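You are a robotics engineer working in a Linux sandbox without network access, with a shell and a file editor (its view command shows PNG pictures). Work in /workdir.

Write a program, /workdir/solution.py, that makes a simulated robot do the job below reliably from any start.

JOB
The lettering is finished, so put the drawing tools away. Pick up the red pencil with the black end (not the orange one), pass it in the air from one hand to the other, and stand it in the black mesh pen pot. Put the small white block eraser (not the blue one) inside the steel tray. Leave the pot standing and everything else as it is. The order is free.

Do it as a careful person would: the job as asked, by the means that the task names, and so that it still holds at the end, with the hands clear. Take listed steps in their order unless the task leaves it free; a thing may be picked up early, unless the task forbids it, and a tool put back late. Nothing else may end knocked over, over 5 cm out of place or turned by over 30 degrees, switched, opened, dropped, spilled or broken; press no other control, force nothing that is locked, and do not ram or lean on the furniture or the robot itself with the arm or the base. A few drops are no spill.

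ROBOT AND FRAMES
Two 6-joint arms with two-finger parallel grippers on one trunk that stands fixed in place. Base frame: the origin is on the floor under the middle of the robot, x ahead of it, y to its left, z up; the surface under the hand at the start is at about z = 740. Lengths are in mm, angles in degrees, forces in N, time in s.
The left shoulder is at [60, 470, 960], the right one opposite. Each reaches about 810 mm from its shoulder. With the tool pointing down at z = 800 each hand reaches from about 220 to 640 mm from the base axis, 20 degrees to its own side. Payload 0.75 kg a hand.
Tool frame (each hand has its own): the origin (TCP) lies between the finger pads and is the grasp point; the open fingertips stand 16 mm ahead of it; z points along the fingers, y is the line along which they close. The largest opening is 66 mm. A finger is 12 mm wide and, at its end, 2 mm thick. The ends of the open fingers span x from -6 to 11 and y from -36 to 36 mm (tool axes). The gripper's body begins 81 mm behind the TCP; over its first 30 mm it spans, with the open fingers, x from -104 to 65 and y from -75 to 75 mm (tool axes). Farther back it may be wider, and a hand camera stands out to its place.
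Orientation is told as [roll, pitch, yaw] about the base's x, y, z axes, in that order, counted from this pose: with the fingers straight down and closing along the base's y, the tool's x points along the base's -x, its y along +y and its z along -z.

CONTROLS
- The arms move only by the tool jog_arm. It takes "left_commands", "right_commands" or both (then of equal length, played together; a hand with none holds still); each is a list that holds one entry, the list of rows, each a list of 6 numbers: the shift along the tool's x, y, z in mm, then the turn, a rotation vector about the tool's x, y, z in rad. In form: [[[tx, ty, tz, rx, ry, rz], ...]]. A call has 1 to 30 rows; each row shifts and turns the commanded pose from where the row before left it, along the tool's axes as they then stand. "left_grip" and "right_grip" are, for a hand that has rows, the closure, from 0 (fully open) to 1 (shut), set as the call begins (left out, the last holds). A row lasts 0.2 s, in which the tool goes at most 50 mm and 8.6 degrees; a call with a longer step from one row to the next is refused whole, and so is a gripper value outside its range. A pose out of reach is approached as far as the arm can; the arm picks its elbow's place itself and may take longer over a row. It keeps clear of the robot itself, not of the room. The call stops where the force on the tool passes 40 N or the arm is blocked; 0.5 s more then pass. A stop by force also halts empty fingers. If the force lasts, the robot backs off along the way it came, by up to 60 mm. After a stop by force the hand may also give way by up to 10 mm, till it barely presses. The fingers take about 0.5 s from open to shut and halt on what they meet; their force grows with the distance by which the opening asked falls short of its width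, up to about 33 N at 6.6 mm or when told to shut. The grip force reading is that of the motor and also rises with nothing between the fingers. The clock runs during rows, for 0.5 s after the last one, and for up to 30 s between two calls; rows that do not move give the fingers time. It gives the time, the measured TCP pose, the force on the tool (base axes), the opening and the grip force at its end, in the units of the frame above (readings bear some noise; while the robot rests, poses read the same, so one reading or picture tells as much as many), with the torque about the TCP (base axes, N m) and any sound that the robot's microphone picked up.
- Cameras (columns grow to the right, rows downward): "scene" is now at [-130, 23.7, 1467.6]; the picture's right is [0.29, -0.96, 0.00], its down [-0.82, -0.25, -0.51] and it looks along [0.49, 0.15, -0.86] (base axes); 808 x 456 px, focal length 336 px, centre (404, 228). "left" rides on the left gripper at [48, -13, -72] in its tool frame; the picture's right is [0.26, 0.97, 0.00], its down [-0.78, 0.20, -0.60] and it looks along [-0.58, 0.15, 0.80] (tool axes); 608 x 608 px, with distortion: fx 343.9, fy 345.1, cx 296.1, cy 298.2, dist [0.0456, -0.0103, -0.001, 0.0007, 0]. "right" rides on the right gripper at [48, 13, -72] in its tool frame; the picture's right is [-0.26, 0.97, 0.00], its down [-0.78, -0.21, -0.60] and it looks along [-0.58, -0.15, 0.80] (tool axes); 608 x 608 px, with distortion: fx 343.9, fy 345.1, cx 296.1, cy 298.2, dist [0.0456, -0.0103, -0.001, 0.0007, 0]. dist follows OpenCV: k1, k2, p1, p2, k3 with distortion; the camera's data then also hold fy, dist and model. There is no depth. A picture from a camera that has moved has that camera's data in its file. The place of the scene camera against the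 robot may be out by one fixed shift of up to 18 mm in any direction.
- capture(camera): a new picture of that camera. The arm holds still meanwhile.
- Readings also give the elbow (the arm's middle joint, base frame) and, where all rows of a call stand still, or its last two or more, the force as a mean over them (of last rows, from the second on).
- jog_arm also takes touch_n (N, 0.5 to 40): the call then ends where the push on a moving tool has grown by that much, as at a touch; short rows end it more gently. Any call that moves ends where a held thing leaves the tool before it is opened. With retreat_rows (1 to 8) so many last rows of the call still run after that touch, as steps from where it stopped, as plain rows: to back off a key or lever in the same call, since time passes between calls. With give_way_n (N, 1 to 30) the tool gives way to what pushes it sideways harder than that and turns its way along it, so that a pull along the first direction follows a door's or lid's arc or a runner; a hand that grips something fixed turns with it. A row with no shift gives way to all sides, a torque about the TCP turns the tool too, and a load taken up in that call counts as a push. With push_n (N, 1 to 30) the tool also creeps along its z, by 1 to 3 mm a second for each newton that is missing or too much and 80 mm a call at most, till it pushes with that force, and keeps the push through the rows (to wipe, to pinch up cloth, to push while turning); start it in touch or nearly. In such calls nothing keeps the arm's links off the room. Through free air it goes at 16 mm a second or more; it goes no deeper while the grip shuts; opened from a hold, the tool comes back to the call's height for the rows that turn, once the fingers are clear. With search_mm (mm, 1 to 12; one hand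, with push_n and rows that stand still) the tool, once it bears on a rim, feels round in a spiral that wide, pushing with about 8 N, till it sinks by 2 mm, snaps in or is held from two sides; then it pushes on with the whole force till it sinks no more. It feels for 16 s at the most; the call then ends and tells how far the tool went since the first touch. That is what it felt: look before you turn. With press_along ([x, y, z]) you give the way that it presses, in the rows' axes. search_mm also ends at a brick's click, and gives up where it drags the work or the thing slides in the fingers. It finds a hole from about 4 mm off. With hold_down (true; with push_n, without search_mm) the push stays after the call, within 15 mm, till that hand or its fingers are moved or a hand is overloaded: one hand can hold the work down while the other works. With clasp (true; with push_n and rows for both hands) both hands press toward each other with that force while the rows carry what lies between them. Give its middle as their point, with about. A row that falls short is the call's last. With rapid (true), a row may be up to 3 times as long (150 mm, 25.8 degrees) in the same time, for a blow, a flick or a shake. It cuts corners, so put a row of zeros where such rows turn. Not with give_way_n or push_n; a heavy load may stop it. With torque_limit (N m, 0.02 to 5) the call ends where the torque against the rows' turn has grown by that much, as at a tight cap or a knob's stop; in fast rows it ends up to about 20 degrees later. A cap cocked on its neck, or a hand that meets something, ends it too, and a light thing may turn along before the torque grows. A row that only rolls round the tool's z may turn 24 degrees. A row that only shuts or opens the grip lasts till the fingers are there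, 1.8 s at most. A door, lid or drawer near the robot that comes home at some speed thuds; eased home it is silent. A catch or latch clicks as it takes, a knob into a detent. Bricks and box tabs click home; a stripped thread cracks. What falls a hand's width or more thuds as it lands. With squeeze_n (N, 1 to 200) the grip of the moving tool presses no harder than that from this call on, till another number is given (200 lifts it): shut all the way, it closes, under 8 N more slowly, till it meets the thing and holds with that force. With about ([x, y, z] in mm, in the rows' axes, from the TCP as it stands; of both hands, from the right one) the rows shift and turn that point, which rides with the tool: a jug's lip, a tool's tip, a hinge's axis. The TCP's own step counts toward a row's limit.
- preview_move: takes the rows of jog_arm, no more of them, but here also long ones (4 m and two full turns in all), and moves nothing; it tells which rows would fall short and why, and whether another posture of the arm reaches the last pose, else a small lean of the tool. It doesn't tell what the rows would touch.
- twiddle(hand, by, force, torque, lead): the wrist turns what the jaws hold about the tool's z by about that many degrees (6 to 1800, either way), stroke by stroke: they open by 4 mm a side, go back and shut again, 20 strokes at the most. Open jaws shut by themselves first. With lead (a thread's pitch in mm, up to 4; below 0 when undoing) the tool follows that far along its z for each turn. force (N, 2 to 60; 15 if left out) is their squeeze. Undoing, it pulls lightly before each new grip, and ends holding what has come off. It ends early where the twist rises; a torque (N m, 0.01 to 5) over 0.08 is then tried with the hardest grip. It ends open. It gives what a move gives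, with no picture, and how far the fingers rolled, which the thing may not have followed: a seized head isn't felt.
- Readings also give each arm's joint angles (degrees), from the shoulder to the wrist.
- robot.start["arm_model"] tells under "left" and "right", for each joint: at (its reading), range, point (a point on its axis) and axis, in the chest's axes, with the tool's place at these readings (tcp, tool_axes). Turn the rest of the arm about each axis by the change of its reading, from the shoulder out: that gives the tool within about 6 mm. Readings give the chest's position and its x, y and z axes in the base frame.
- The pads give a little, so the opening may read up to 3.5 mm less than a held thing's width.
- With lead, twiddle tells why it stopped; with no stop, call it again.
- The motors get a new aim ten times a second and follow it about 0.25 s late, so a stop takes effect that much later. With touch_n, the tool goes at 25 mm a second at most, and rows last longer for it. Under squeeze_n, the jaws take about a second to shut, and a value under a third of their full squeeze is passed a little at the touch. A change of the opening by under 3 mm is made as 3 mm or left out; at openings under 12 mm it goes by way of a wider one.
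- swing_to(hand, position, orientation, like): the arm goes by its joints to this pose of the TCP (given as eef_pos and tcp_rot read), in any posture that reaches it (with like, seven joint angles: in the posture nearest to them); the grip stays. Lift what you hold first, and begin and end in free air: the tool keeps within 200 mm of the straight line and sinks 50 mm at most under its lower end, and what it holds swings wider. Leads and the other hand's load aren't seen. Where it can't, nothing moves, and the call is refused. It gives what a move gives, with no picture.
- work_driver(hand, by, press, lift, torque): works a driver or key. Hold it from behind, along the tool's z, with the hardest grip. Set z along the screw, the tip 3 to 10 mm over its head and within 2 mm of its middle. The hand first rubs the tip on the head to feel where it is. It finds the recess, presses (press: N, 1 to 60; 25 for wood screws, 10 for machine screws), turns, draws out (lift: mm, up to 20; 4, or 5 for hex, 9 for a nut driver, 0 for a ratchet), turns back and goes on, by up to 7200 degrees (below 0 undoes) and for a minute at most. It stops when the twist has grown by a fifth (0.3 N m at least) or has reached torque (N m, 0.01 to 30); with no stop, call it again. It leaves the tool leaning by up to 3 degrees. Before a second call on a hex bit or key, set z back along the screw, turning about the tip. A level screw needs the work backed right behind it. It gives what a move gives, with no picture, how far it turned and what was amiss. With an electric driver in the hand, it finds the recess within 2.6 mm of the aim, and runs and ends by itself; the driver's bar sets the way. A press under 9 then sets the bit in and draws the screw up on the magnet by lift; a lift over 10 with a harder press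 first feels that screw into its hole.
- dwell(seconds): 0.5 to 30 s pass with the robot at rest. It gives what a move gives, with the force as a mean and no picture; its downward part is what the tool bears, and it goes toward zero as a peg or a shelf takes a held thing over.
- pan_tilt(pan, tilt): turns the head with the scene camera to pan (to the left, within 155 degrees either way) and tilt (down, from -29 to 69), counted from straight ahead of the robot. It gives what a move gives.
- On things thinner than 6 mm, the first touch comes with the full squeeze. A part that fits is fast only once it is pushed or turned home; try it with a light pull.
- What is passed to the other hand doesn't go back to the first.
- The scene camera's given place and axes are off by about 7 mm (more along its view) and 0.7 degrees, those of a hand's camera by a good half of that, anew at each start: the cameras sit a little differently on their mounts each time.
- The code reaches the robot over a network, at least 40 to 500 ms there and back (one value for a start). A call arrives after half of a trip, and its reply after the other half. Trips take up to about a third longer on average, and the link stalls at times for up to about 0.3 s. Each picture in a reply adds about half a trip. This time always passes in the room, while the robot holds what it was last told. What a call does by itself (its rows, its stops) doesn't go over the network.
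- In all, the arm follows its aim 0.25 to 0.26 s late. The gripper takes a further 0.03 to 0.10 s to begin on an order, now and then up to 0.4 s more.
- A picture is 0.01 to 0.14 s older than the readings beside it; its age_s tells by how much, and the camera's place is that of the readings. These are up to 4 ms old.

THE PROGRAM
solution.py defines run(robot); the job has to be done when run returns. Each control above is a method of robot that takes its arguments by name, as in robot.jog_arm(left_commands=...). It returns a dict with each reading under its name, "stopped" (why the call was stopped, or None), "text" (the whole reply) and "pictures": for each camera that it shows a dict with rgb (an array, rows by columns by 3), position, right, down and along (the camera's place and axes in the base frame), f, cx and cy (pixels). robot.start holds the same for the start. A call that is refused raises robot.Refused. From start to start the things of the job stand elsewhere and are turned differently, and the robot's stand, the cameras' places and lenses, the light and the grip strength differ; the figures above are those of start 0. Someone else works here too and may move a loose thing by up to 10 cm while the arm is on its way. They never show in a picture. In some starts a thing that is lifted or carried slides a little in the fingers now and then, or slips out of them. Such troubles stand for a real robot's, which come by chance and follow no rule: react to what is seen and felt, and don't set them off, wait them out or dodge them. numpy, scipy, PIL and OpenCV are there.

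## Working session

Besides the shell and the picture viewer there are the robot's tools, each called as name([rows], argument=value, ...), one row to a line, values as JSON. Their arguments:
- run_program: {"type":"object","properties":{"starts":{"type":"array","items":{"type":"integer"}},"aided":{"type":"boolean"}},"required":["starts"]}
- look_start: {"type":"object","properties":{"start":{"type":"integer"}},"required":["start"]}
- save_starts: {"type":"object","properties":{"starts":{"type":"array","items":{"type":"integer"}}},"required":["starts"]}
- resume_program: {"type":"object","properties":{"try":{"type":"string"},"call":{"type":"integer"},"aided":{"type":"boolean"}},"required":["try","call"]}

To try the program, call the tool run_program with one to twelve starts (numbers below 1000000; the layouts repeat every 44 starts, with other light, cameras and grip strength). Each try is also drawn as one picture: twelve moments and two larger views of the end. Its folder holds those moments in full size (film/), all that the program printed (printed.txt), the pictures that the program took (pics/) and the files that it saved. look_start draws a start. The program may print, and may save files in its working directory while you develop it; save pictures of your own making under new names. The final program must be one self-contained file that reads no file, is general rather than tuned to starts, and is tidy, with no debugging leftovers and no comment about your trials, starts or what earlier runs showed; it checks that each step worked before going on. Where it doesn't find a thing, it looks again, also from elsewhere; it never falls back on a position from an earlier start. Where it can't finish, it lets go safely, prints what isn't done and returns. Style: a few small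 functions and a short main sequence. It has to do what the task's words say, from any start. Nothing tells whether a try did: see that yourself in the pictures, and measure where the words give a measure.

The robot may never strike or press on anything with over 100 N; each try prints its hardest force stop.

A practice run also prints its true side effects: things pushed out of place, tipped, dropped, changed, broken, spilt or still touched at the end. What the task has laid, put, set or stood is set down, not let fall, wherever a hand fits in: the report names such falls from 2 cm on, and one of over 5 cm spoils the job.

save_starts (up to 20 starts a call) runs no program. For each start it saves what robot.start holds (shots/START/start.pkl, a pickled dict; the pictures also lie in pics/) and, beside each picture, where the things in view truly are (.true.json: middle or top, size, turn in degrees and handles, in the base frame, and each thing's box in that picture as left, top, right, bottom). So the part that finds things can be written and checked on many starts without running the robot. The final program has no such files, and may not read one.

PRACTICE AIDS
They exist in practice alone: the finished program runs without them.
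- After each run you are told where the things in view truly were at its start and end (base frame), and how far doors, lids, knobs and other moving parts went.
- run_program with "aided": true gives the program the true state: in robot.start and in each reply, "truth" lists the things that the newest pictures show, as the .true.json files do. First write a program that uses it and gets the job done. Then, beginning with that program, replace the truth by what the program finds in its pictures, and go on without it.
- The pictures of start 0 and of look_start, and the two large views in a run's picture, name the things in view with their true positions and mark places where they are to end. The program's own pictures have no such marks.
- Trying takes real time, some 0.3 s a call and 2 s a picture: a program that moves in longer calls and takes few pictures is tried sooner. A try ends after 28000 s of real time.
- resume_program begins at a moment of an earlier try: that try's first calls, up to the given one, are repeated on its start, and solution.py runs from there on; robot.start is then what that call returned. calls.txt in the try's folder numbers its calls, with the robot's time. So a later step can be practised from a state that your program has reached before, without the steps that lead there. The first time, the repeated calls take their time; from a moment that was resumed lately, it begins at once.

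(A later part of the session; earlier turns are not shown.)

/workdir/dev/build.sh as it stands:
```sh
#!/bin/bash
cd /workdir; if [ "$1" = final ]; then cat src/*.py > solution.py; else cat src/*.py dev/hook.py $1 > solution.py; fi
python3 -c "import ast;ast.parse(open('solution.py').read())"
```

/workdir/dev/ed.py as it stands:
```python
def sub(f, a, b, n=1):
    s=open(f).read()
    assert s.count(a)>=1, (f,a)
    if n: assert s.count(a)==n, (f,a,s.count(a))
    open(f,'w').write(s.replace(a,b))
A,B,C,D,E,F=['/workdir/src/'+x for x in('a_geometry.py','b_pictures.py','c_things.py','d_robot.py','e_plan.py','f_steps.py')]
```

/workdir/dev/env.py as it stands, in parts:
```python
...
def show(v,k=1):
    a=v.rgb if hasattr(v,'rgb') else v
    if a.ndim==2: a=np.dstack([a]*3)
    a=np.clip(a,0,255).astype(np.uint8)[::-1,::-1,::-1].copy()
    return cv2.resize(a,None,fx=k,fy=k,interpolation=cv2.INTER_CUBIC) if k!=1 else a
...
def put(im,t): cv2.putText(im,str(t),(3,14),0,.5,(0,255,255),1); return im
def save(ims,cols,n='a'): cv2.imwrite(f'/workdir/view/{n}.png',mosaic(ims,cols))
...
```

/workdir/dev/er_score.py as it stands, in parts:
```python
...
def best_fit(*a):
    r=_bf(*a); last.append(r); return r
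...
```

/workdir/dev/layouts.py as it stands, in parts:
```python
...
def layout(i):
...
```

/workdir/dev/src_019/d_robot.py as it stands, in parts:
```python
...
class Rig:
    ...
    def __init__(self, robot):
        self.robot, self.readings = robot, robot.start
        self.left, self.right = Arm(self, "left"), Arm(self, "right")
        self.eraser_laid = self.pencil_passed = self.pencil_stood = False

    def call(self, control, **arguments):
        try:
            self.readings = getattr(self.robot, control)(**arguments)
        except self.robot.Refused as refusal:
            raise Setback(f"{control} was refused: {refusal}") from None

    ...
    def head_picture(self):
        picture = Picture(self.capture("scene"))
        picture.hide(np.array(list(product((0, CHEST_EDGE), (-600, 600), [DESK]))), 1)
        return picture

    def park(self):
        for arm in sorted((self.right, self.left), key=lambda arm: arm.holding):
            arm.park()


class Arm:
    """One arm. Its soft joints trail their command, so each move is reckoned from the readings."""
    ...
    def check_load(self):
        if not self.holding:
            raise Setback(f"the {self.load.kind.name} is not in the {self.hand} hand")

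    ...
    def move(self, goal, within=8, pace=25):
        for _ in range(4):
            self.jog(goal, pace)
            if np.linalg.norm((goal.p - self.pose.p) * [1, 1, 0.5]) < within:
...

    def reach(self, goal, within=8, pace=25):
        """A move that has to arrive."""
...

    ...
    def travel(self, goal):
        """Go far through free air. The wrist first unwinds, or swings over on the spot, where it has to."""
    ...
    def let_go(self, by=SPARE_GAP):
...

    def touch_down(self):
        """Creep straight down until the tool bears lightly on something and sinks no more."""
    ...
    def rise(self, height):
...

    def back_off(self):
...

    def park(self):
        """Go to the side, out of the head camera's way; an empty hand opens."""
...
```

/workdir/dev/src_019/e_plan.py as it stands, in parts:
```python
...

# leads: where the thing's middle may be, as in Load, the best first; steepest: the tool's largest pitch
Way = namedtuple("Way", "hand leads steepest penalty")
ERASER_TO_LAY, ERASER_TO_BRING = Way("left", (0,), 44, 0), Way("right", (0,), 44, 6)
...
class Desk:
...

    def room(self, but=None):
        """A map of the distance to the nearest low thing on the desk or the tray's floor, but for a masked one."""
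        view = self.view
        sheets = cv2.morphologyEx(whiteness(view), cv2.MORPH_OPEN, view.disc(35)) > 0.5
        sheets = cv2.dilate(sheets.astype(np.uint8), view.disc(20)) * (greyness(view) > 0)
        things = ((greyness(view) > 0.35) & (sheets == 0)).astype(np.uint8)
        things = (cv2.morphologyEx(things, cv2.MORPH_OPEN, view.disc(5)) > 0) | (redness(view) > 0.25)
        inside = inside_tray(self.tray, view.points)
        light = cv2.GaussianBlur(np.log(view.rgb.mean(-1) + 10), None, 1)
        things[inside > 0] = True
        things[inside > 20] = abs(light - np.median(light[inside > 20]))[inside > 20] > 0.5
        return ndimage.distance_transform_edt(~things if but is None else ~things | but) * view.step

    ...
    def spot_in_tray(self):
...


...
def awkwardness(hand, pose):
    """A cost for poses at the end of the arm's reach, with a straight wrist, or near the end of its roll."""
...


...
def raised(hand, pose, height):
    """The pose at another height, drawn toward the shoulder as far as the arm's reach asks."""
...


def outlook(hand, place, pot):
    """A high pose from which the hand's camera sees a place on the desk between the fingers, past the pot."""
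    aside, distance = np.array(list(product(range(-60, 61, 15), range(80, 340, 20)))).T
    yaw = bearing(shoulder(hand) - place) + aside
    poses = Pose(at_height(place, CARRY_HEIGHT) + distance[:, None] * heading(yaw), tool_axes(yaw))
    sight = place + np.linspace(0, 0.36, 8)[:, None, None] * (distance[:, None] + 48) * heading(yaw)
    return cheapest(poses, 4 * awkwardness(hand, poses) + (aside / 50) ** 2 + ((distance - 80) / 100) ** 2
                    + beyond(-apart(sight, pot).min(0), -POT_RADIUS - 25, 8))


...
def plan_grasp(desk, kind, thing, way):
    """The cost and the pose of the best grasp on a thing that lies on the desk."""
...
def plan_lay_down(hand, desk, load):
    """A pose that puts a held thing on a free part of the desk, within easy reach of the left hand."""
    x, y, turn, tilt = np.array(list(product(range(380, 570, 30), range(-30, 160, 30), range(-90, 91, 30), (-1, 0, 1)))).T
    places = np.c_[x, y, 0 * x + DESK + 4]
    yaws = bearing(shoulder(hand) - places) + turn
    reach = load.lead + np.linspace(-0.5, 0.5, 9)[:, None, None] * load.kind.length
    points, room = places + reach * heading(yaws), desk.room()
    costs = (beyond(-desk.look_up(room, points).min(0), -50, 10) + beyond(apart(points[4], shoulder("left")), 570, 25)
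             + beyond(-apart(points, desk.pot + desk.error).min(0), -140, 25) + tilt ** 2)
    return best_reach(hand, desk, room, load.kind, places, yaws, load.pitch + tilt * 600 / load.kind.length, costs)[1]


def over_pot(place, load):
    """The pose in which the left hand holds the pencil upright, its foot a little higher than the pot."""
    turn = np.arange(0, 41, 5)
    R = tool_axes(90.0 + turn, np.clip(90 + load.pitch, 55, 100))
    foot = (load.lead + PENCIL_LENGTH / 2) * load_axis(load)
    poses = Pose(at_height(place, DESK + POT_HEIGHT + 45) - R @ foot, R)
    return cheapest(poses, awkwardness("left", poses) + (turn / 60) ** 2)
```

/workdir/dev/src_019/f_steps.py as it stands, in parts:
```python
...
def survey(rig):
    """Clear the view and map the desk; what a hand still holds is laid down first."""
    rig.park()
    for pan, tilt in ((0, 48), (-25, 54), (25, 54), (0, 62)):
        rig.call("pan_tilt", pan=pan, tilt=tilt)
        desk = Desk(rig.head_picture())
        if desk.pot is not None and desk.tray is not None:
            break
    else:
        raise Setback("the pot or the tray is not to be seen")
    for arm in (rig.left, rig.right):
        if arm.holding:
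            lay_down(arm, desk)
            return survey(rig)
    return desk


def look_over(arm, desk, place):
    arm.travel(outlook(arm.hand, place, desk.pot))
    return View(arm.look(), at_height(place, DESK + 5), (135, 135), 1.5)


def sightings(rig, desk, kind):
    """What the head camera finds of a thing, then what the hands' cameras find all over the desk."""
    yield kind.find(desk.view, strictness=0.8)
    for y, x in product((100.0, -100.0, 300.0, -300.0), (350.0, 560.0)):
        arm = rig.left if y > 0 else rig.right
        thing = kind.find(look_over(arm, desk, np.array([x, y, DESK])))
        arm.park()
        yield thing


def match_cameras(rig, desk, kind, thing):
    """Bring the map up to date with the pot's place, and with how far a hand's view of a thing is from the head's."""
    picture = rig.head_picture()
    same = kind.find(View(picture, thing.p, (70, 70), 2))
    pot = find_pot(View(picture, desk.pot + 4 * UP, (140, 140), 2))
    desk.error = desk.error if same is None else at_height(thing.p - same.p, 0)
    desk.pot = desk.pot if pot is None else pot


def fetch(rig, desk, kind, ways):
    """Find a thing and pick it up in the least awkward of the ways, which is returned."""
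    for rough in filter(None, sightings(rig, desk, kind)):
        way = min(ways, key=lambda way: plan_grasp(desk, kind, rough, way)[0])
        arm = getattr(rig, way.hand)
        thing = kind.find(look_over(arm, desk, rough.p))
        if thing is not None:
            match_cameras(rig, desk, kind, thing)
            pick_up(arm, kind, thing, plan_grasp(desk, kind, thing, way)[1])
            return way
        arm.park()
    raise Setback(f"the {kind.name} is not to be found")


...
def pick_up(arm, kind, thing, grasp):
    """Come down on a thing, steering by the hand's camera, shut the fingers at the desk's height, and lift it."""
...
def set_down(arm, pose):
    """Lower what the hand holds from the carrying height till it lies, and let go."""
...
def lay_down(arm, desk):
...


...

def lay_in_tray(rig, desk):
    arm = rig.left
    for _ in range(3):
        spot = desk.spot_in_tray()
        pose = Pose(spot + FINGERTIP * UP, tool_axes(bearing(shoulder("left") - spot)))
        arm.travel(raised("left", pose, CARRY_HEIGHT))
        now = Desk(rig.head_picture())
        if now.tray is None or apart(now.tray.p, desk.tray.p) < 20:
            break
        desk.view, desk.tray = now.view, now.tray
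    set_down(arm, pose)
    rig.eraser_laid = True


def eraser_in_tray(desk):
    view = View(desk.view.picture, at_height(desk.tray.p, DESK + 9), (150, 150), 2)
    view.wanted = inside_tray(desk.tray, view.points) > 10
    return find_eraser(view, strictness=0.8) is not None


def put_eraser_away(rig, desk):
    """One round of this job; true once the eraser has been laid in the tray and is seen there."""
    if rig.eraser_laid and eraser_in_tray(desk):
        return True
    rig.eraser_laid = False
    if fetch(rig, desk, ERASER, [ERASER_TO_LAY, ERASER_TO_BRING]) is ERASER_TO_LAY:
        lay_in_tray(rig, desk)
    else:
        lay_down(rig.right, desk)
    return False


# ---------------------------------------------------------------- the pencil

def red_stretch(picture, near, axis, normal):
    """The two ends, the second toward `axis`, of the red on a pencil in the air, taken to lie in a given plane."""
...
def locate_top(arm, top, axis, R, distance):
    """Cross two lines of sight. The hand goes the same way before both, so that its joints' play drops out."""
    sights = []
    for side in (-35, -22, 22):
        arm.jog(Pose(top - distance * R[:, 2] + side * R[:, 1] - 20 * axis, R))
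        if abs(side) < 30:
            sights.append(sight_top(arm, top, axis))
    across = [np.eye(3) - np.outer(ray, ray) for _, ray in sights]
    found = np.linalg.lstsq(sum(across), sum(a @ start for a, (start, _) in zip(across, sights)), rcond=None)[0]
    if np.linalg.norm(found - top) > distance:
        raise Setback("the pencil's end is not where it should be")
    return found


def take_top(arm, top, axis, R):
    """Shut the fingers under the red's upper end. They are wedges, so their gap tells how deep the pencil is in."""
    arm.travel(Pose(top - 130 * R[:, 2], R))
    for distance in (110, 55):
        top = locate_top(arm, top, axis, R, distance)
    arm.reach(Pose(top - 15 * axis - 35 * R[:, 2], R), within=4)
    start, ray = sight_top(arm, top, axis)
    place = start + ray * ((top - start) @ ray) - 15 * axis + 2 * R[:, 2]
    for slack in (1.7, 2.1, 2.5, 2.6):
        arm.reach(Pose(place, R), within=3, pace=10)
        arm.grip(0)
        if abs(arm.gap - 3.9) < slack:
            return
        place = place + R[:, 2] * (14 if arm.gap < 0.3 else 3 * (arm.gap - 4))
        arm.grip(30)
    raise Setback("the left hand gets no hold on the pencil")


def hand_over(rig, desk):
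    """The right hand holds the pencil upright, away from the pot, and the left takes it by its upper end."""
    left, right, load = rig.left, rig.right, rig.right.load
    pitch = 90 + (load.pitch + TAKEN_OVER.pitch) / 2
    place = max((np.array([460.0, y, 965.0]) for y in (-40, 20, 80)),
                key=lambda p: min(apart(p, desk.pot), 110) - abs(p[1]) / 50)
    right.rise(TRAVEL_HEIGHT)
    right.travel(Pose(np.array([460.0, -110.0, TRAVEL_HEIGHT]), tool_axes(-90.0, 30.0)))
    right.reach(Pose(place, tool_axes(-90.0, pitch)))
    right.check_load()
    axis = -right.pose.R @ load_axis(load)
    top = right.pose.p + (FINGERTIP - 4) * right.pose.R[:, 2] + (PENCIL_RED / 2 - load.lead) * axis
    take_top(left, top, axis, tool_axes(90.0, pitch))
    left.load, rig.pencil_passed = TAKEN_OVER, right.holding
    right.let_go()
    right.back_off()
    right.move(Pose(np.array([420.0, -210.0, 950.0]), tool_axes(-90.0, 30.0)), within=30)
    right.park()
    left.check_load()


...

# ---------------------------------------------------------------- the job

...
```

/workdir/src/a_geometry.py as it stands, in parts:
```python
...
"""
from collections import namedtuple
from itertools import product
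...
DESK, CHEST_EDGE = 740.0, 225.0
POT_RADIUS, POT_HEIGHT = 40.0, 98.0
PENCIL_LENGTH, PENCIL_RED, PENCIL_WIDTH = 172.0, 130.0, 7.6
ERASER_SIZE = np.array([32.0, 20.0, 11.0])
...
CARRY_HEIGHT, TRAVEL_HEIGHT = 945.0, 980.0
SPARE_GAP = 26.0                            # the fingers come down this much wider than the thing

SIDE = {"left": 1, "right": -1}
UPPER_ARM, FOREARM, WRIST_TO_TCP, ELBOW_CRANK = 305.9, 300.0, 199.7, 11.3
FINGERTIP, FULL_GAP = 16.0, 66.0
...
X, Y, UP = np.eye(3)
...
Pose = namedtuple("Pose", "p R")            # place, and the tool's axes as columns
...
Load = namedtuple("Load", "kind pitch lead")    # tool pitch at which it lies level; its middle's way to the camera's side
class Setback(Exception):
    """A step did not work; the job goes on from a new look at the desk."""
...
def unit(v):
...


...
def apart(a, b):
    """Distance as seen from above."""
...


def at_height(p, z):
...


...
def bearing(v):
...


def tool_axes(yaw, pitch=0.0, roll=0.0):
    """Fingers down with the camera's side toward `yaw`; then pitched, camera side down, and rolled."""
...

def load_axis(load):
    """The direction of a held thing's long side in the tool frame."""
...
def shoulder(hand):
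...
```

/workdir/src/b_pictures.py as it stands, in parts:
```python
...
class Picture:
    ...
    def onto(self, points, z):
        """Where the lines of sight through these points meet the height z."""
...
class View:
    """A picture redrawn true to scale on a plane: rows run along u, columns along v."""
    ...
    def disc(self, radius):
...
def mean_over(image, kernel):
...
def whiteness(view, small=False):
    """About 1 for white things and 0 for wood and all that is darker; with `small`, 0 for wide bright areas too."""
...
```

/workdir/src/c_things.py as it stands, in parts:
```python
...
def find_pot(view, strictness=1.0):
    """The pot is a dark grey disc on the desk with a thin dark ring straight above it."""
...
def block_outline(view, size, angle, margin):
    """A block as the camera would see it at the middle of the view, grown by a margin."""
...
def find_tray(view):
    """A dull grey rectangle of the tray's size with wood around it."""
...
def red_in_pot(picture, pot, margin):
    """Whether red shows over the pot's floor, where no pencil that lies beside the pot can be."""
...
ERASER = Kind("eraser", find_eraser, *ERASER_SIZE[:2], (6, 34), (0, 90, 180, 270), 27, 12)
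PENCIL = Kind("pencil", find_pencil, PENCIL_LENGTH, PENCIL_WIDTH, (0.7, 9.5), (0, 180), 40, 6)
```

```bash
cd /workdir && cat dev/er_eval.py; echo ------; cat dev/er_score.py; echo -----; cat dev/env.py; echo ----; diff dev/src_019/b_pictures.py src/b_pictures.py; diff dev/src_019/c_things.py src/c_things.py; echo ----; cat dev/x3.py; cat dev/fault.sh; cat dev/hook.py; nproc
```

```text
exec(open('/workdir/dev/env.py').read())
D=[]
for pat in ['011_*','012_*','013_*','016_*','017_*']:
  for i,L in logs(pat):
    if i%44>31 and not L[0]['r'].get('truth'): continue
    T=layout(i%44) if i%44<32 else {}
    E=T.get('eraser',{}).get('centre'); tray=T.get('steel tray',{}).get('centre')
    first=True
    for n,e in enumerate(L):
        for t in e['r'].get('truth') or []:
            if 'centre' in t and t['name']=='eraser' and t['size'][0]<40 and (first or n<20): E=t['centre']
            if 'centre' in t and t['name']=='steel tray' and tray is None: tray=t['centre']
        if e['args'].get('left_grip')==1 or e['args'].get('right_grip')==1: first=False
        if e['fn']=='capture':
            cam=e['args']['camera']; w=e['where']
            if cam=='scene' and 'survey' not in w: continue
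            if cam=='scene' and not first: continue
            if cam!='scene' and not any(k in w for k in('look_over','steer','outlook','locate','look')): continue
            if 'take_top' in w or 'hand_over' in w: continue
            pic=headpic(L,n) if cam=='scene' else None
            if pic is None:
                pic,t,g=handpic(L,n)
                for side in (1,-1):
                    f=finger_points(g,side); pic.hide(t.p+f[f[:,2]>-40]@t.R.T,2)
            pic.rgb=pic.rgb.astype(np.uint8)
            D.append((i,n,'head' if cam=='scene' else 'steer' if pic.position[2]<950 else 'look',pic,np.array(E) if first else None,np.array(tray)))
pickle.dump(D,open('/tmp/erD.pkl','wb')); print(len(D))
------
exec(open('/workdir/dev/env.py').read())
from multiprocessing import Pool
D=pickle.load(open('/tmp/erD.pkl','rb'))
for i,L in logs('019_*'):
    drop=[n for n,e in enumerate(L) if '_drop' in e['where']][0]
    E=[t for e in L[drop+3:] for t in e['r'].get('truth') or [] if t['name']=='eraser' and 'centre' in t and t['size'][0]<40][0]; E=np.array(E['centre'])
    tray=np.array(layout(i%44)['steel tray']['centre'])
    for n in [n for n,e in enumerate(L) if e['fn']=='capture' and n>drop][:11 if i!=89 else 2]:
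        if L[n]['args']['camera']=='scene': pic=headpic(L,n); tag='head'
        else:
            pic,t,g=handpic(L,n); tag='look' if 'fetch/look_over' in L[n]['where'] else 'sweep'
            for side in (1,-1):
                f=finger_points(g,side); pic.hide(t.p+f[f[:,2]>-40]@t.R.T,2)
        D.append((i,n,tag,pic,E,tray))
_bf=best_fit; last=[]
def best_fit(*a):
    r=_bf(*a); last.append(r); return r
def sc(v,m):
    v.wanted=v.seen&m; last.clear(); find_eraser(v,9); return last[0][0],last[1][0],np.round(max(last,key=lambda r:r[0])[1][:2]).astype(int).tolist()
def one(d):
    i,n,tag,pic,E,tray=d; pic.rgb=pic.rgb.astype(np.float32); R=[]
    if tag=='head':
        v=View(pic, np.array([490.0, 0.0, DESK + 4]), (320, 560), 2); near=apart(v.points,E)<45
        return [(tag,'white',sc(v,near),i,n),(tag,'false',sc(v,~near&(v.points[...,1]>-400)),i,n)]
    if E is None: return []
    if tag=='steer':
        v=View(pic,at_height(E,745),(80,80),1); return [(tag,'white',sc(v,apart(v.points,E)<30),i,n)]
    mid=at_height(pic.position+130*unit(pic.axes[:,2]*[1,1,0]),745)
    v=View(pic,mid,(200,200),2); near=apart(v.points,E)<30
    if near.any() and v.seen[near].mean()>.9: R.append((tag,'white',sc(v,near),i,n))
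    return R+[(tag,'false',sc(v,apart(v.points,E)>45),i,n)]
with Pool(2) as P: RR=sum(P.map(one,D),[])
for key in sorted({r[:2] for r in RR}):
    w=key[1]=='white'
    rs=sorted([r for r in RR if r[:2]==key],key=lambda r:max(r[2][:2])*(1 if w else -1))
    print(key,len(rs),'median %.2f %.2f'%tuple(np.median([r[2][:2] for r in rs],0)),' '.join('%d/%d:%.2f,%.2f'%(r[3],r[4],*r[2][:2])+('' if w else str(r[2][2])) for r in rs[:7]))
-----
import sys,glob,pickle; sys.path.insert(0,'/workdir/dev')
exec(''.join(open(f).read() for f in sorted(glob.glob('/workdir/src/*.py'))))
from data import *
from layouts import layout
np.set_printoptions(precision=1,suppress=True,linewidth=170)
def rpose(r,h): return Pose(np.array(r[h+'_eef_pos'],float), Rotation.from_euler('xyz',r[h+'_tcp_rot'],degrees=True).as_matrix()@FINGERS_DOWN)
def show(v,k=1):
    a=v.rgb if hasattr(v,'rgb') else v
    if a.ndim==2: a=np.dstack([a]*3)
    a=np.clip(a,0,255).astype(np.uint8)[::-1,::-1,::-1].copy()
    return cv2.resize(a,None,fx=k,fy=k,interpolation=cv2.INTER_CUBIC) if k!=1 else a
def at(v,p,k=1):
    d=np.asarray(p,float)-v.points[0,0]; n,m=v.points.shape[:2]
    return (int(round((m-1-d@v.v/v.step+.5)*k-.5)),int(round((n-1-d@v.u/v.step+.5)*k-.5)))
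def put(im,t): cv2.putText(im,str(t),(3,14),0,.5,(0,255,255),1); return im
def save(ims,cols,n='a'): cv2.imwrite(f'/workdir/view/{n}.png',mosaic(ims,cols))
def readings(L,n): return [e['r'] for e in L[:n] if 'left_eef_pos' in e['r']][-1]
def handpic(L,n):
    h=L[n]['args']['camera']; r=readings(L,n); t=rpose(r,h); s=L[0]['r']
    o=camera_offset(s['pictures'][h],rpose(s,h),s[h+'_finger_gap'])
    return Picture(L[n]['r']['pictures'][h],t.p+t.R@o),t,r[h+'_finger_gap']
def headpic(L,n):
    p=Picture(L[n]['r']['pictures']['scene']); p.hide(np.array(list(product((0, 225), (-600, 600), [DESK]))), 1); return p
----
95,96c95,96
< def whiteness(view):
<     """About 1 for white things and 0 for wood and all that is darker."""
---
> def whiteness(view, small=False):
>     """About 1 for white things and 0 for wood and all that is darker; with `small`, 0 for wide bright areas too."""
98,99c98,101
<     wood, white = np.percentile(blue[view.seen], [40, 99]) if view.seen.any() else (0, 255)
<     return np.clip(3 * (blue - wood) / max(white - wood, 70) - 0.7, 0, 1)
---
>     ground, white = np.percentile(blue[view.seen], [40, 99]) if view.seen.any() else (0, 255)
>     if small:
>         ground = np.maximum(cv2.medianBlur(blue.astype(np.uint8), int(75 / view.step) | 1), np.float32(ground))
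>     return np.clip(3 * (blue - ground) / np.maximum(white - ground, 70) - 0.7, 0, 1).astype(np.float32)
53,54c53,54
< def block_outline(view, angle, margin):
<     """The eraser as the camera would see it at the middle of the view, grown by a margin."""
---
> def block_outline(view, size, angle, margin):
>     """A block as the camera would see it at the middle of the view, grown by a margin."""
56,58c56,58
<     skew = sight * ERASER_SIZE[2] / 2 / sight[2]
<     corners = [a * (ERASER_SIZE[0] / 2 + margin) * heading(angle) + b * (ERASER_SIZE[1] / 2 + margin)
<                * heading(angle + 90) + c * skew for a, b, c in product((1, -1), repeat=3)]
---
>     skew = sight * size[2] / 2 / sight[2]
>     corners = [a * (size[0] / 2 + margin) * heading(angle) + b * (size[1] / 2 + margin) * heading(angle + 90) + c * skew
>                for a, b, c in product((1, -1), repeat=3)]
65,67c65,66
<     """A white block of the eraser's size, seen to have nothing white around it but for sheets of paper."""
<     white = cv2.morphologyEx(whiteness(view), cv2.MORPH_TOPHAT, view.disc(24))
<     white = cv2.morphologyEx(white, cv2.MORPH_CLOSE, view.disc(4))
---
>     """A white block of the eraser's size, flat or else on its edge, seen to have nothing white around it."""
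>     white = cv2.morphologyEx(whiteness(view, small=True), cv2.MORPH_CLOSE, view.disc(4))
71c70
<         inner, edge, outer = (block_outline(view, angle, margin) for margin in (-1, 0, 7))
---
>         inner, edge, outer = (block_outline(view, size, angle, margin) for margin in (-1, 0, 7))
74,75c73,77
<     score, middle, angle = best_fit(view, score_at, range(0, 180, 6))
<     return Thing(middle, heading(angle)) if score > 0.58 * strictness else None
---
>     for size in (ERASER_SIZE, ERASER_SIZE[[0, 2, 1]]):
>         score, middle, angle = best_fit(view, score_at, range(0, 180, 6))
>         if score > 0.58 * strictness:
>             return Thing(middle, heading(angle))
>     return None
----


# ---- fault injection: each fault fires once
_fired = set()
def _drop(arm, name):
    if name in FAULTS and name not in _fired:
        _fired.add(name); print('FAULT', name, arm.pose.p)
        arm.grip(arm.gap + 16); arm.grip(0)
def _wrap(name, before=None, after=None):
    f = globals()[name]
    def g(*a, **k):
        if before: before(*a)
        r = f(*a, **k)
        if after: after(*a)
        return r
    globals()[name] = g
_wrap('lay_in_tray', before=lambda rig, desk: _drop(rig.left, 'e_up'))
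_wrap('set_down', before=lambda arm, pose: arm.hand == 'left' and arm.load.kind is ERASER and arm.holding and _drop(arm, 'e_tray'))
_wrap('hand_over', before=lambda rig, desk: _drop(rig.right, 'p_up'), after=lambda rig, desk: _drop(rig.left, 'p_left'))
_wrap('take_top', before=lambda arm, *a: _drop(arm.rig.right, 'p_hold'))
_rng = np.random.default_rng()
_sight = sightings
def sightings(rig, desk, kind):
    for k, t in enumerate(_sight(rig, desk, kind)):
        if k == 0 and t is not None and 'm_rough' in FAULTS and kind.name not in _fired:
            _fired.add(kind.name); d = 100 * heading(_rng.uniform(0, 360)); print('FAULT rough', d); t = t._replace(p=t.p + d)
        if k == 0 and 'm_blind' in FAULTS and kind.name not in _fired:
            _fired.add(kind.name); t = None
        yield t
def _pot(rig, desk):
    if 'm_pot' in FAULTS and 'm_pot' not in _fired:
        _fired.add('m_pot'); d = 100 * heading(_rng.uniform(-90, 130)); print('FAULT pot', d); desk.pot = desk.pot + d
_wrap('stand_in_pot', before=_pot)
#!/bin/bash
cd /workdir; dev/build.sh dev/x3.py; echo "FAULTS = '$*'.split()" >> solution.py


# ---- dev hook
import pickle, traceback, sys as _sys
np.set_printoptions(precision=1, suppress=True, linewidth=170)
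_run = run
class _Proxy:
    def __init__(s, robot):
        s._r, s.log, s.start, s.Refused, s.last = robot, [], robot.start, robot.Refused, robot.start
        s.log.append(dict(fn='start', where='', args={}, r={k: v for k, v in robot.start.items() if k != 'text'}))
    def __getattr__(s, name):
        f = getattr(s._r, name)
        def g(**k):
            where = '/'.join(x.name for x in traceback.extract_stack()[:-1] if x.filename == __file__ and x.name not in ('run', 'call', 'play', 'capture', '<module>'))
            try: r = f(**k)
            except s.Refused as e:
                s.log.append(dict(fn=name, where=where, args=k, r={'text': 'REFUSED %s' % e})); raise
            s.log.append(dict(fn=name, where=where, args=k, r=dict(r)))
            return r
        return g
def run(robot):
    p = _Proxy(robot)
    try: _run(p)
    except Exception: traceback.print_exc(file=_sys.stdout)
    pickle.dump(p.log, open('log.pkl', 'wb'))
2
```

View /workdir/start0/pics/000_scene.png

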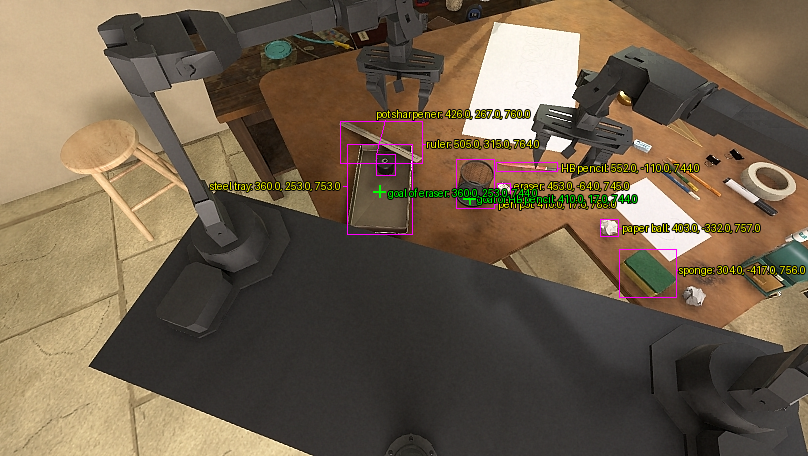

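```bash
cd /workdir && cat > /tmp/e1.py <<'EOF'
exec(open('/workdir/dev/ed.py').read())
sub(C,'''    white = cv2.morphologyEx(whiteness(view, small=True), cv2.MORPH_CLOSE, view.disc(4))
''','''    sheets = cv2.morphologyEx(whiteness(view), cv2.MORPH_OPEN, view.disc(24))
    white = cv2.morphologyEx(whiteness(view, small=True), cv2.MORPH_CLOSE, view.disc(4))
''')
EOF
ls /tmp/erD.pkl; cat > dev/er_try.py <<'EOF'
# variants of the sheet suppression
import sys
src=open('/workdir/dev/er_score.py').read()
pre,post=src.split("_bf=best_fit")
exec(pre)
VAR=sys.argv[1]
def find_eraser(view, strictness=1.0):
    small = whiteness(view, small=True)
    allw = whiteness(view)
    sheets = cv2.morphologyEx(allw, cv2.MORPH_OPEN, view.disc(24))
    if VAR=='min': white = np.minimum(small, allw - sheets)
    elif VAR=='sub': white = np.maximum(small - sheets, 0)
    white = cv2.morphologyEx(white, cv2.MORPH_CLOSE, view.disc(4))
    maybe_white = np.maximum(white, 0.4 * ~view.seen, dtype=np.float32)
    def score_at(angle):
        inner, edge, outer = (block_outline(view, size, angle, margin) for margin in (-1, 0, 7))
        return mean_over(white, inner) - 2.2 * mean_over(maybe_white, outer - edge)
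    for size in (ERASER_SIZE, ERASER_SIZE[[0, 2, 1]]):
        score, middle, angle = best_fit(view, score_at, range(0, 180, 6))
exec("_bf=best_fit"+post)
EOF
time python3 dev/er_try.py min
```

```text
/tmp/erD.pkl
('head', 'false') 46 median 0.47 0.43 27/4:0.59,0.56[416, -304] 66/4:0.52,0.58[644, -210] 47/4:0.58,0.52[410, -332] 56/4:0.58,0.52[416, -326] 1001/4:0.57,0.52[394, -330] 94/73:0.57,0.51[390, -326] 1000/5:0.54,0.52[458, -300]
('head', 'white') 46 median 0.78 0.74 94/73:0.36,0.44 60/4:0.58,0.58 93/70:0.68,0.71 93/108:0.67,0.72 27/4:0.72,0.60 6/5:0.73,0.69 21/5:0.73,0.67
('look', 'false') 45 median 0.23 0.26 89/83:0.56,0.43[524, 131] 107/49:0.55,0.47[548, 216] 93/72:0.53,0.37[511, 146] 30/7:0.45,0.51[633, 139] 1000/7:0.47,0.39[500, 246] 94/91:0.45,0.29[398, -319] 47/6:0.41,0.30[402, -349]
('look', 'white') 43 median 0.84 0.65 2/6:0.42,0.41 57/7:0.74,0.75 27/6:0.76,0.72 56/6:0.77,0.77 44/7:0.78,0.73 21/7:0.78,0.56 107/49:0.81,0.56
('steer', 'white') 70 median 0.85 0.60 53/83:0.15,0.19 53/95:0.22,0.26 53/107:0.27,0.31 53/71:0.30,0.33 53/47:0.31,0.34 53/23:0.31,0.35 53/11:0.31,0.35
('sweep', 'false') 24 median 0.30 0.28 107/77:0.55,0.40[324, -492] 94/99:0.55,0.47[479, 173] 107/65:0.55,0.54[691, -184] 94/103:0.53,0.42[450, 180] 94/87:0.52,0.52[334, -216] 93/96:0.48,0.50[558, 436] 107/81:0.48,0.49[690, -186]
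('sweep', 'white') 5 median 0.80 0.53 94/79:0.55,0.63 107/53:0.69,0.51 107/69:0.80,0.48 93/76:0.81,0.53 93/92:0.85,0.73
real	1m9.433s
user	1m53.077s
sys	0m3.529s
```

```bash
cd /workdir && cat > dev/er_view.py <<'EOF'
import sys
src=open('/workdir/dev/er_score.py').read()
pre,post=src.split("_bf=best_fit")
exec(pre)
want=[(89,83,524,131),(107,49,548,216),(93,72,511,146),(30,7,633,139),(107,65,691,-184),(94,99,479,173),(94,87,334,-216),(107,77,324,-492),(66,4,644,-210),(2,6,0,0),(94,79,0,0),(94,73,0,0)]
ims=[]
for i,n,x,y in want:
    d=[d for d in D if d[0]==i and d[1]==n][0]; pic=d[3]; pic.rgb=pic.rgb.astype(np.float32)
    p=np.array([x,y,745.]) if x else at_height(d[4],745)
    v=View(pic,p,(100,100),1)
    ims.append(put(show(v),f'{i}/{n}'))
save(ims,4)
EOF
python3 dev/er_view.py
```

```text
(no output)
```

View /workdir/view/a.png

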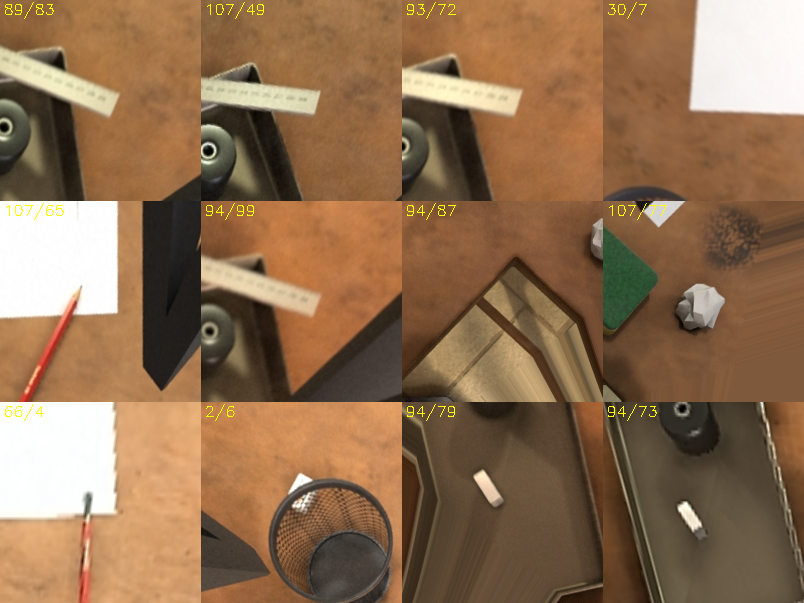

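```bash
cd /workdir && cat > /tmp/e2.py <<'EOF'
exec(open('/workdir/dev/ed.py').read())
# ---- eraser finder
sub(C,'''    white = cv2.morphologyEx(whiteness(view, small=True), cv2.MORPH_CLOSE, view.disc(4))
''','''    white = np.minimum(whiteness(view, local=True), cv2.morphologyEx(whiteness(view), cv2.MORPH_TOPHAT, view.disc(24)))
    white = cv2.morphologyEx(white, cv2.MORPH_CLOSE, view.disc(4))
''')
sub(C,'score > 0.58 * strictness','score > 0.63 * strictness')
sub(B,'''def whiteness(view, small=False):
    """About 1 for white things and 0 for wood and all that is darker; with `small`, 0 for wide bright areas too."""''',
'''def whiteness(view, local=False):
    """About 1 for white things and 0 for wood and all that is darker; `local` also discounts broad glare."""''')
sub(B,'    if small:\n','    if local:\n')
# ---- rig
sub(A,'from collections import namedtuple','from collections import Counter, namedtuple')
sub(A,'''SPARE_GAP = 26.0 ''','''MEETING_PLACE = np.array([500.0, 0.0, 965.0])
SPARE_GAP = 26.0 ''')
sub(D,'''        self.left, self.right = Arm(self, "left"), Arm(self, "right")
        self.eraser_laid = self.pencil_passed = self.pencil_stood = False
''','''        self.arms = {hand: Arm(self, hand) for hand in ("right", "left")}
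        self.eraser_laid = self.pencil_stood = False
        self.taker = None                   # the hand that the pencil was passed to
        self.misses = Counter()             # failed grasps, by their way
''')
sub(D,'sorted((self.right, self.left), key','sorted(self.arms.values(), key')
sub(A,'SIDE = {"left": 1, "right": -1}','SIDE, OTHER = {"left": 1, "right": -1}, {"left": "right", "right": "left"}')
# ---- plan
s=open(E).read()
a=s.index('# leads: where'); b=s.index('    def room(self')
s=s[:a]+'''# purpose: "finish" the job, "pass" to the other hand, or "bring" to a better place on the desk;
# leads: where the thing's middle may be, as in Load, the best first; steepest: the tool's largest pitch
Way = namedtuple("Way", "hand purpose penalty leads steepest", defaults=((0,), 44))
ERASER_WAYS = [Way("left", "finish", 0), Way("right", "bring", 6)]
TAKEN_OVER = Load(PENCIL, -15.0, 50.0)


def pencil_ways(taker):
    """Either hand may pass the pencil; once it has been passed, it never goes the other way."""
    low = (-22, -5, -38)
    if taker is None:
        return [Way("right", "pass", 0, low), Way("left", "pass", 8, low)]
    return [Way(taker, "finish", 0, (50, 42), 4), Way(taker, "bring", 15, (0, 30, -30)), Way(OTHER[taker], "pass", 40, low)]


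class Desk:
    """What the head camera shows of the desk. `error` takes its places to where a hand finds them."""

    def __init__(self):
        self.view = self.pot = self.tray = None
        self.error = np.zeros(3)

    def update(self, picture):
        self.view = View(picture, np.array([490.0, 0.0, DESK + 4]), (320, 560), 2)
        self.view.wanted = self.view.seen & (self.view.points[..., 1] > -400)
        pot = find_pot(self.view)
        self.pot = self.pot if pot is None else pot
        self.tray = find_tray(View(picture, np.array([490.0, 0.0, DESK + 22]), (320, 560), 4)) or self.tray

    def follow_pot(self, picture):
        """Look for the pot near its last place; true if it is seen."""
        pot = find_pot(View(picture, self.pot + 4 * UP, (140, 140), 2))
        self.pot = self.pot if pot is None else pot
        return pot is not None

'''+s[b:]
open(E,'w').write(s)
sub(E,'''    """A pose that puts a held thing on a free part of the desk, within easy reach of the left hand."""
    x, y, turn, tilt = np.array(list(product(range(380, 570, 30), range(-30, 160, 30), range(-90, 91, 30), (-1, 0, 1)))).T
''','''    """A pose that puts a held thing on a free part of the desk, within easy reach of the hand that needs it next."""
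    next_shoulder = shoulder("left" if load.kind is ERASER else hand)
    x, y, turn, tilt = np.array(list(product(range(380, 570, 30), range(-120, 160, 30), range(-90, 91, 30), (-1, 0, 1)))).T
''')
sub(E,'apart(points[4], shoulder("left"))','apart(points[4], next_shoulder)')
sub(E,'''def over_pot(place, load):
    """The pose in which the left hand holds the pencil upright, its foot a little higher than the pot."""
    turn = np.arange(0, 41, 5)
    R = tool_axes(90.0 + turn, np.clip''','''def over_pot(hand, place, load):
    """The pose in which a hand holds the pencil upright, its foot a little higher than the pot."""
    turn = np.arange(0, 41, 5)
    R = tool_axes(SIDE[hand] * (90.0 + turn), np.clip''')
sub(E,'awkwardness("left", poses)','awkwardness(hand, poses)')
# ---- steps
sub(F,'''    rig.park()
    for pan, tilt in ((0, 48), (-25, 54), (25, 54), (0, 62)):
        rig.call("pan_tilt", pan=pan, tilt=tilt)
        desk = Desk(rig.head_picture())
''','''    rig.park()
    desk = Desk()
    for pan, tilt in ((0, 48), (-25, 54), (25, 54), (0, 62)):
        rig.call("pan_tilt", pan=pan, tilt=tilt)
        desk.update(rig.head_picture())
''')
sub(F,'for arm in (rig.left, rig.right):','for arm in rig.arms.values():')
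sub(F,'(135, 135), 1.5)','(200, 200), 2)')
sub(F,'''    """What the head camera finds of a thing, then what the hands' cameras find all over the desk."""
    yield kind.find(desk.view, strictness=0.8)
    for y, x in product((100.0, -100.0, 300.0, -300.0), (350.0, 560.0)):
        arm = rig.left if y > 0 else rig.right
        thing = kind.find(look_over(arm, desk, np.array([x, y, DESK])))
''','''    """What the head camera finds of a thing in two looks, then what the hands' cameras find all over the desk."""
    yield kind.find(desk.view, strictness=0.8)
    desk.update(rig.head_picture())
    yield kind.find(desk.view, strictness=0.7)
    for y, x in product((100.0, -100.0, 300.0, -300.0), (350.0, 560.0)):
        arm = rig.arms["left" if y > 0 else "right"]
        thing = kind.find(look_over(arm, desk, np.array([x, y, DESK])), strictness=0.9)
''')
sub(F,'''    pot = find_pot(View(picture, desk.pot + 4 * UP, (140, 140), 2))
    desk.error = desk.error if same is None else at_height(thing.p - same.p, 0)
    desk.pot = desk.pot if pot is None else pot
''','''    desk.error = desk.error if same is None else at_height(thing.p - same.p, 0)
    desk.follow_pot(picture)
''')
sub(F,'''        way = min(ways, key=lambda way: plan_grasp(desk, kind, rough, way)[0])
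        arm = getattr(rig, way.hand)
        thing = kind.find(look_over(arm, desk, rough.p))
        if thing is not None:
            match_cameras(rig, desk, kind, thing)
            pick_up(arm, kind, thing, plan_grasp(desk, kind, thing, way)[1])
            return way
''','''        way = min(ways, key=lambda way: plan_grasp(desk, kind, rough, way)[0] + 12 * rig.misses[way])
        arm = rig.arms[way.hand]
        thing = kind.find(look_over(arm, desk, rough.p))
        if thing is not None and apart(thing.p, rough.p) < 70:
            match_cameras(rig, desk, kind, thing)
            rig.misses[way] += 1
            pick_up(arm, kind, thing, plan_grasp(desk, kind, thing, way)[1])
            rig.misses[way] -= 1
            return arm, way.purpose
''')
sub(F,'"""Find a thing and pick it up in the least awkward of the ways, which is returned."""','"""Find a thing and pick it up in the least awkward of the ways; gives the arm and the way\'s purpose."""')
s=open(F).read()
a=s.index('def lay_in_tray'); b=s.index('def eraser_in_tray')
s=s[:a]+'''def lay_in_tray(arm, desk):
    for _ in range(3):
        spot, tray = desk.spot_in_tray(), desk.tray
        pose = Pose(spot + FINGERTIP * UP, tool_axes(bearing(shoulder(arm.hand) - spot)))
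        arm.travel(raised(arm.hand, pose, CARRY_HEIGHT))
        desk.update(arm.rig.head_picture())
        if apart(desk.tray.p, tray.p) < 20:
            break
    set_down(arm, pose)


'''+s[b:]
a=s.index('def hand_over'); b=s.index('# ---------------------------------------------------------------- the job')
s=s[:a]+'''def hand_over(giver, taker):
    """One hand holds the pencil upright over the desk's middle, and the other takes it by its upper end."""
    side, load = SIDE[giver.hand], giver.load
    pitch = 90 + (load.pitch + TAKEN_OVER.pitch) / 2
    giver.rise(TRAVEL_HEIGHT)
    giver.travel(Pose(np.array([470.0, 100.0 * side, TRAVEL_HEIGHT]), tool_axes(90.0 * side, 30.0)))
    giver.reach(Pose(MEETING_PLACE, tool_axes(90.0 * side, pitch)))
    giver.check_load()
    axis = -giver.pose.R @ load_axis(load)
    top = giver.pose.p + (FINGERTIP - 4) * giver.pose.R[:, 2] + (PENCIL_RED / 2 - load.lead) * axis
    take_top(taker, top, axis, tool_axes(-90.0 * side, pitch))
    taker.load, taker.rig.taker = TAKEN_OVER, taker.hand
    giver.let_go()
    giver.back_off()
    giver.move(Pose(np.array([420.0, 210.0 * side, 950.0]), tool_axes(90.0 * side, 30.0)), within=30)
    giver.park()
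    taker.check_load()


def turn_upright(arm):
    """Lay the hand level, which brings a pencil that it has picked up by one end upright."""
    side = SIDE[arm.hand]
    arm.park()
    arm.travel(Pose(np.array([430.0, 150.0 * side, 1050.0]), tool_axes(90.0 * side, 85.0)))


def aim_at_pot(arm, desk):
    """Bring the pencil upright over the pot, by what the head camera shows of both."""
    for _ in range(6):
        arm.reach(over_pot(arm.hand, desk.pot + desk.error, arm.load), within=4)
        picture, tool, load = arm.rig.head_picture(), arm.pose, arm.load
        down = tool.R @ load_axis(load)
        upper, lower = red_stretch(picture, tool.p + (load.lead + 10) * down, down, tool.R[:, 1])
        down = unit(lower - upper)
        arm.load = load._replace(pitch=np.degrees(np.arctan2(-down @ tool.R[:, 2], down @ tool.R[:, 0])))
        reckoned = tool.p + (load.lead + PENCIL_LENGTH / 2) * down
        seen = picture.onto(lower + (PENCIL_LENGTH - PENCIL_RED) / 2 * down, reckoned[2])
        desk.error = reckoned - seen
        if desk.follow_pot(picture) and apart(seen, desk.pot) < 8 and abs(arm.load.pitch - load.pitch) < 8:
            return
    raise Setback("the pencil does not come to rest over the pot")


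def stand_in_pot(arm, desk):
    """Lower the pencil till its foot is on the pot's floor, and only then let go."""
    for _ in range(3):
        aim_at_pot(arm, desk)
        hover, pot = arm.pose.p[2], desk.pot
        arm.touch_down()
        arm.check_load()
        desk.follow_pot(arm.rig.head_picture())
        if hover - arm.pose.p[2] > POT_HEIGHT - 10 and apart(pot, desk.pot) < 15:
            return arm.let_go()
        arm.rise(hover)
    raise Setback("the pencil does not go into the pot")


def pencil_in_pot(rig, desk):
    margin = 4 if rig.pencil_stood else -4
    if red_in_pot(desk.view.picture, desk.pot, margin):
        return True
    arm = rig.arms["left" if desk.pot[1] > 0 else "right"]
    view = look_over(arm, desk, desk.pot)
    arm.park()
    pot = find_pot(view, strictness=0.5)
    return pot is not None and red_in_pot(view.picture, pot, margin)


def put_pencil_away(rig, desk):
    """One round of this job; true once the pencil has been passed and is seen in the pot."""
    if rig.taker and pencil_in_pot(rig, desk):
        return True
    arm, purpose = fetch(rig, desk, PENCIL, pencil_ways(rig.taker))
    if purpose == "bring":
        lay_down(arm, desk)
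        return False
    if purpose == "pass":
        hand_over(arm, rig.arms[OTHER[arm.hand]])
    else:
        turn_upright(arm)
    stand_in_pot(rig.arms[rig.taker], desk)
    rig.pencil_stood = True
    return False


'''+s[b:]
open(F,'w').write(s)
sub(F,'''    rig.eraser_laid = False
    if fetch(rig, desk, ERASER, [ERASER_TO_LAY, ERASER_TO_BRING]) is ERASER_TO_LAY:
        lay_in_tray(rig, desk)
    else:
        lay_down(rig.right, desk)
    return False
''','''    rig.eraser_laid = False
    arm, purpose = fetch(rig, desk, ERASER, ERASER_WAYS)
    if purpose == "bring":
        lay_down(arm, desk)
        return False
    lay_in_tray(arm, desk)
    rig.eraser_laid = True
    return False
''')
sub(F,'side * R[:, 1] - 20 * axis, R))','side * R[:, 1] - 0.4 * distance * axis, R))')
sub(F,'raise Setback("the left hand gets no hold on the pencil")','raise Setback(f"the {arm.hand} hand gets no hold on the pencil")')
EOF
python3 /tmp/e2.py && dev/build.sh && grep -n "rig.left\|rig.right\|pencil_passed" src/*.py; cat dev/sum.py; cat dev/layouts.py; python3 - <<'EOF'
import sys; sys.path.insert(0,'/workdir/dev')
from layouts import layout
import numpy as np
for i in range(32):
    T=layout(i); print(i,{k:np.round(v.get('centre',v.get('top',[0,0]))[:2]).astype(int).tolist() for k,v in T.items() if k in('eraser','HB pencil','pen pot','steel tray')})
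EOF
```

```text
import sys,pickle,glob,numpy as np
sys.path.insert(0,'/workdir/dev')
from data import logs
np.set_printoptions(precision=0,suppress=True,linewidth=200)
def things(r):
    return {t['name']:np.array(t['centre']) for t in r.get('truth') or [] if 'centre' in t and not(t['name']=='eraser' and t['size'][0]>40) and t['name']!='paper ball'}
for i,L in logs(sys.argv[1]):
    T={};ev=[];held=set()
    for n,e in enumerate(L):
        r=e['r']
        for k,c in things(r).items():
            if k in T and k not in held and k not in('pot sharpener','ruler') and np.linalg.norm(c-T[k])>3.5: ev.append('%d %s %s'%(n,k.upper(),c-T[k]))
            T[k]=c
        if r.get('stopped'): ev.append('%d STOP %s'%(n,r['stopped'][:90]))
        if 'REFUSED' in r.get('text',''): ev.append('%d REF'%n)
        if r.get('sound'): ev.append('%d snd %s'%(n,r['sound']))
        w=e['where'].split('/')
        if 'push_n' in e['args'] and (n+1==len(L) or 'push_n' not in L[n+1]['args']) and 'push_n' not in L[min(n+2,len(L)-1)]['args']:
            h='left' if 'left_commands' in e['args'] else 'right'; ev.append('%d z%.0f'%(n,r[h+'_eef_pos'][2]))
        for h in('left','right'):
            if e['args'].get(h+'_grip')==1: ev.append('%s%.1f'%(h[0],r[h+'_finger_gap'])); held.add('HB pencil' if 'put_pencil_away' in w else 'eraser')
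        if 'aim_at_pot' in w and e['fn']=='capture': ev.append('aim')
    print(i,'; '.join(ev))
import json,pickle
def layout(i):
    T={}
    for c in ['scene','left','right']:
        for t in json.load(open(f'/workdir/shots/{i}/pics/000_{c}.true.json'))['things']:
            if 'centre' in t:
                n=t['name']
                if n=='eraser' and t['size'][0]>40: n='blue'
                if n=='paper ball' and t['centre'][2]<756: n='ball2'
                T[n]=t
    return T
0 {'HB pencil': [552, -110], 'eraser': [453, -64], 'pen pot': [410, 17], 'steel tray': [360, 253]}
1 {'HB pencil': [619, -277], 'eraser': [604, -64], 'pen pot': [460, -147], 'steel tray': [395, 218]}
2 {'HB pencil': [503, -291], 'eraser': [544, -115], 'pen pot': [470, -166], 'steel tray': [395, 218]}
3 {'HB pencil': [494, -260], 'eraser': [460, -157], 'pen pot': [398, -80], 'steel tray': [360, 253]}
4 {'HB pencil': [561, -96], 'eraser': [503, 95], 'steel tray': [360, 253], 'pen pot': [361, -57]}
5 {'HB pencil': [630, -225], 'eraser': [493, -53], 'pen pot': [305, -51], 'steel tray': [360, 253]}
6 {'HB pencil': [578, -168], 'eraser': [495, -10], 'steel tray': [360, 253], 'pen pot': [409, -43]}
7 {'HB pencil': [534, -218], 'eraser': [601, 96], 'pen pot': [325, -5], 'steel tray': [395, 289]}
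8 {'HB pencil': [589, -197], 'eraser': [565, 98], 'pen pot': [345, -65], 'steel tray': [360, 253]}
9 {'HB pencil': [595, -209], 'eraser': [545, -12], 'steel tray': [360, 253], 'pen pot': [430, -140]}
10 {'HB pencil': [612, -245], 'eraser': [536, -44], 'steel tray': [360, 253], 'pen pot': [322, -62]}
11 {'HB pencil': [541, -207], 'eraser': [497, -74], 'steel tray': [360, 253], 'pen pot': [277, -66]}
12 {'HB pencil': [562, -211], 'eraser': [561, -73], 'steel tray': [360, 253], 'pen pot': [302, -29]}
13 {'HB pencil': [617, -149], 'eraser': [537, -5], 'pen pot': [404, -73], 'steel tray': [360, 324]}
14 {'HB pencil': [563, -213], 'eraser': [473, 12], 'pen pot': [376, -86], 'steel tray': [395, 289]}
15 {'HB pencil': [515, -264], 'eraser': [514, -70], 'pen pot': [334, -69], 'steel tray': [360, 253]}
16 {'HB pencil': [566, -226], 'eraser': [468, -130], 'pen pot': [383, -91], 'steel tray': [430, 253]}
17 {'HB pencil': [602, -225], 'eraser': [542, 86], 'pen pot': [449, -105], 'steel tray': [395, 288]}
18 {'HB pencil': [535, -240], 'eraser': [498, -124], 'steel tray': [395, 218], 'pen pot': [431, -66]}
19 {'HB pencil': [623, -126], 'eraser': [610, 85], 'steel tray': [395, 288], 'pen pot': [447, -71]}
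20 {'HB pencil': [509, -221], 'eraser': [456, 60], 'pen pot': [364, -63], 'steel tray': [360, 253]}
21 {'HB pencil': [609, -110], 'eraser': [585, 72], 'steel tray': [360, 324], 'pen pot': [364, -11]}
22 {'HB pencil': [572, -203], 'eraser': [473, 8], 'pen pot': [386, -113], 'steel tray': [360, 253]}
23 {'HB pencil': [522, -215], 'eraser': [392, 13], 'pen pot': [305, -20], 'steel tray': [395, 289]}
24 {'HB pencil': [447, -228], 'eraser': [539, 79], 'steel tray': [395, 288], 'pen pot': [352, -37]}
25 {'HB pencil': [491, -270], 'eraser': [390, -76], 'pen pot': [413, -191], 'steel tray': [360, 253]}
26 {'HB pencil': [536, -128], 'eraser': [494, -23], 'steel tray': [395, 289], 'pen pot': [397, -82]}
27 {'HB pencil': [602, -100], 'eraser': [503, -124], 'pen pot': [355, -137], 'steel tray': [360, 253]}
28 {'HB pencil': [527, -180], 'eraser': [497, -74], 'pen pot': [286, -23], 'steel tray': [360, 253]}
29 {'HB pencil': [620, -196], 'eraser': [461, -23], 'pen pot': [298, -78], 'steel tray': [360, 253]}
30 {'HB pencil': [565, -59], 'eraser': [462, 8], 'steel tray': [360, 324], 'pen pot': [429, 83]}
31 {'HB pencil': [564, -223], 'eraser': [566, 51], 'steel tray': [360, 253], 'pen pot': [366, -41]}
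```

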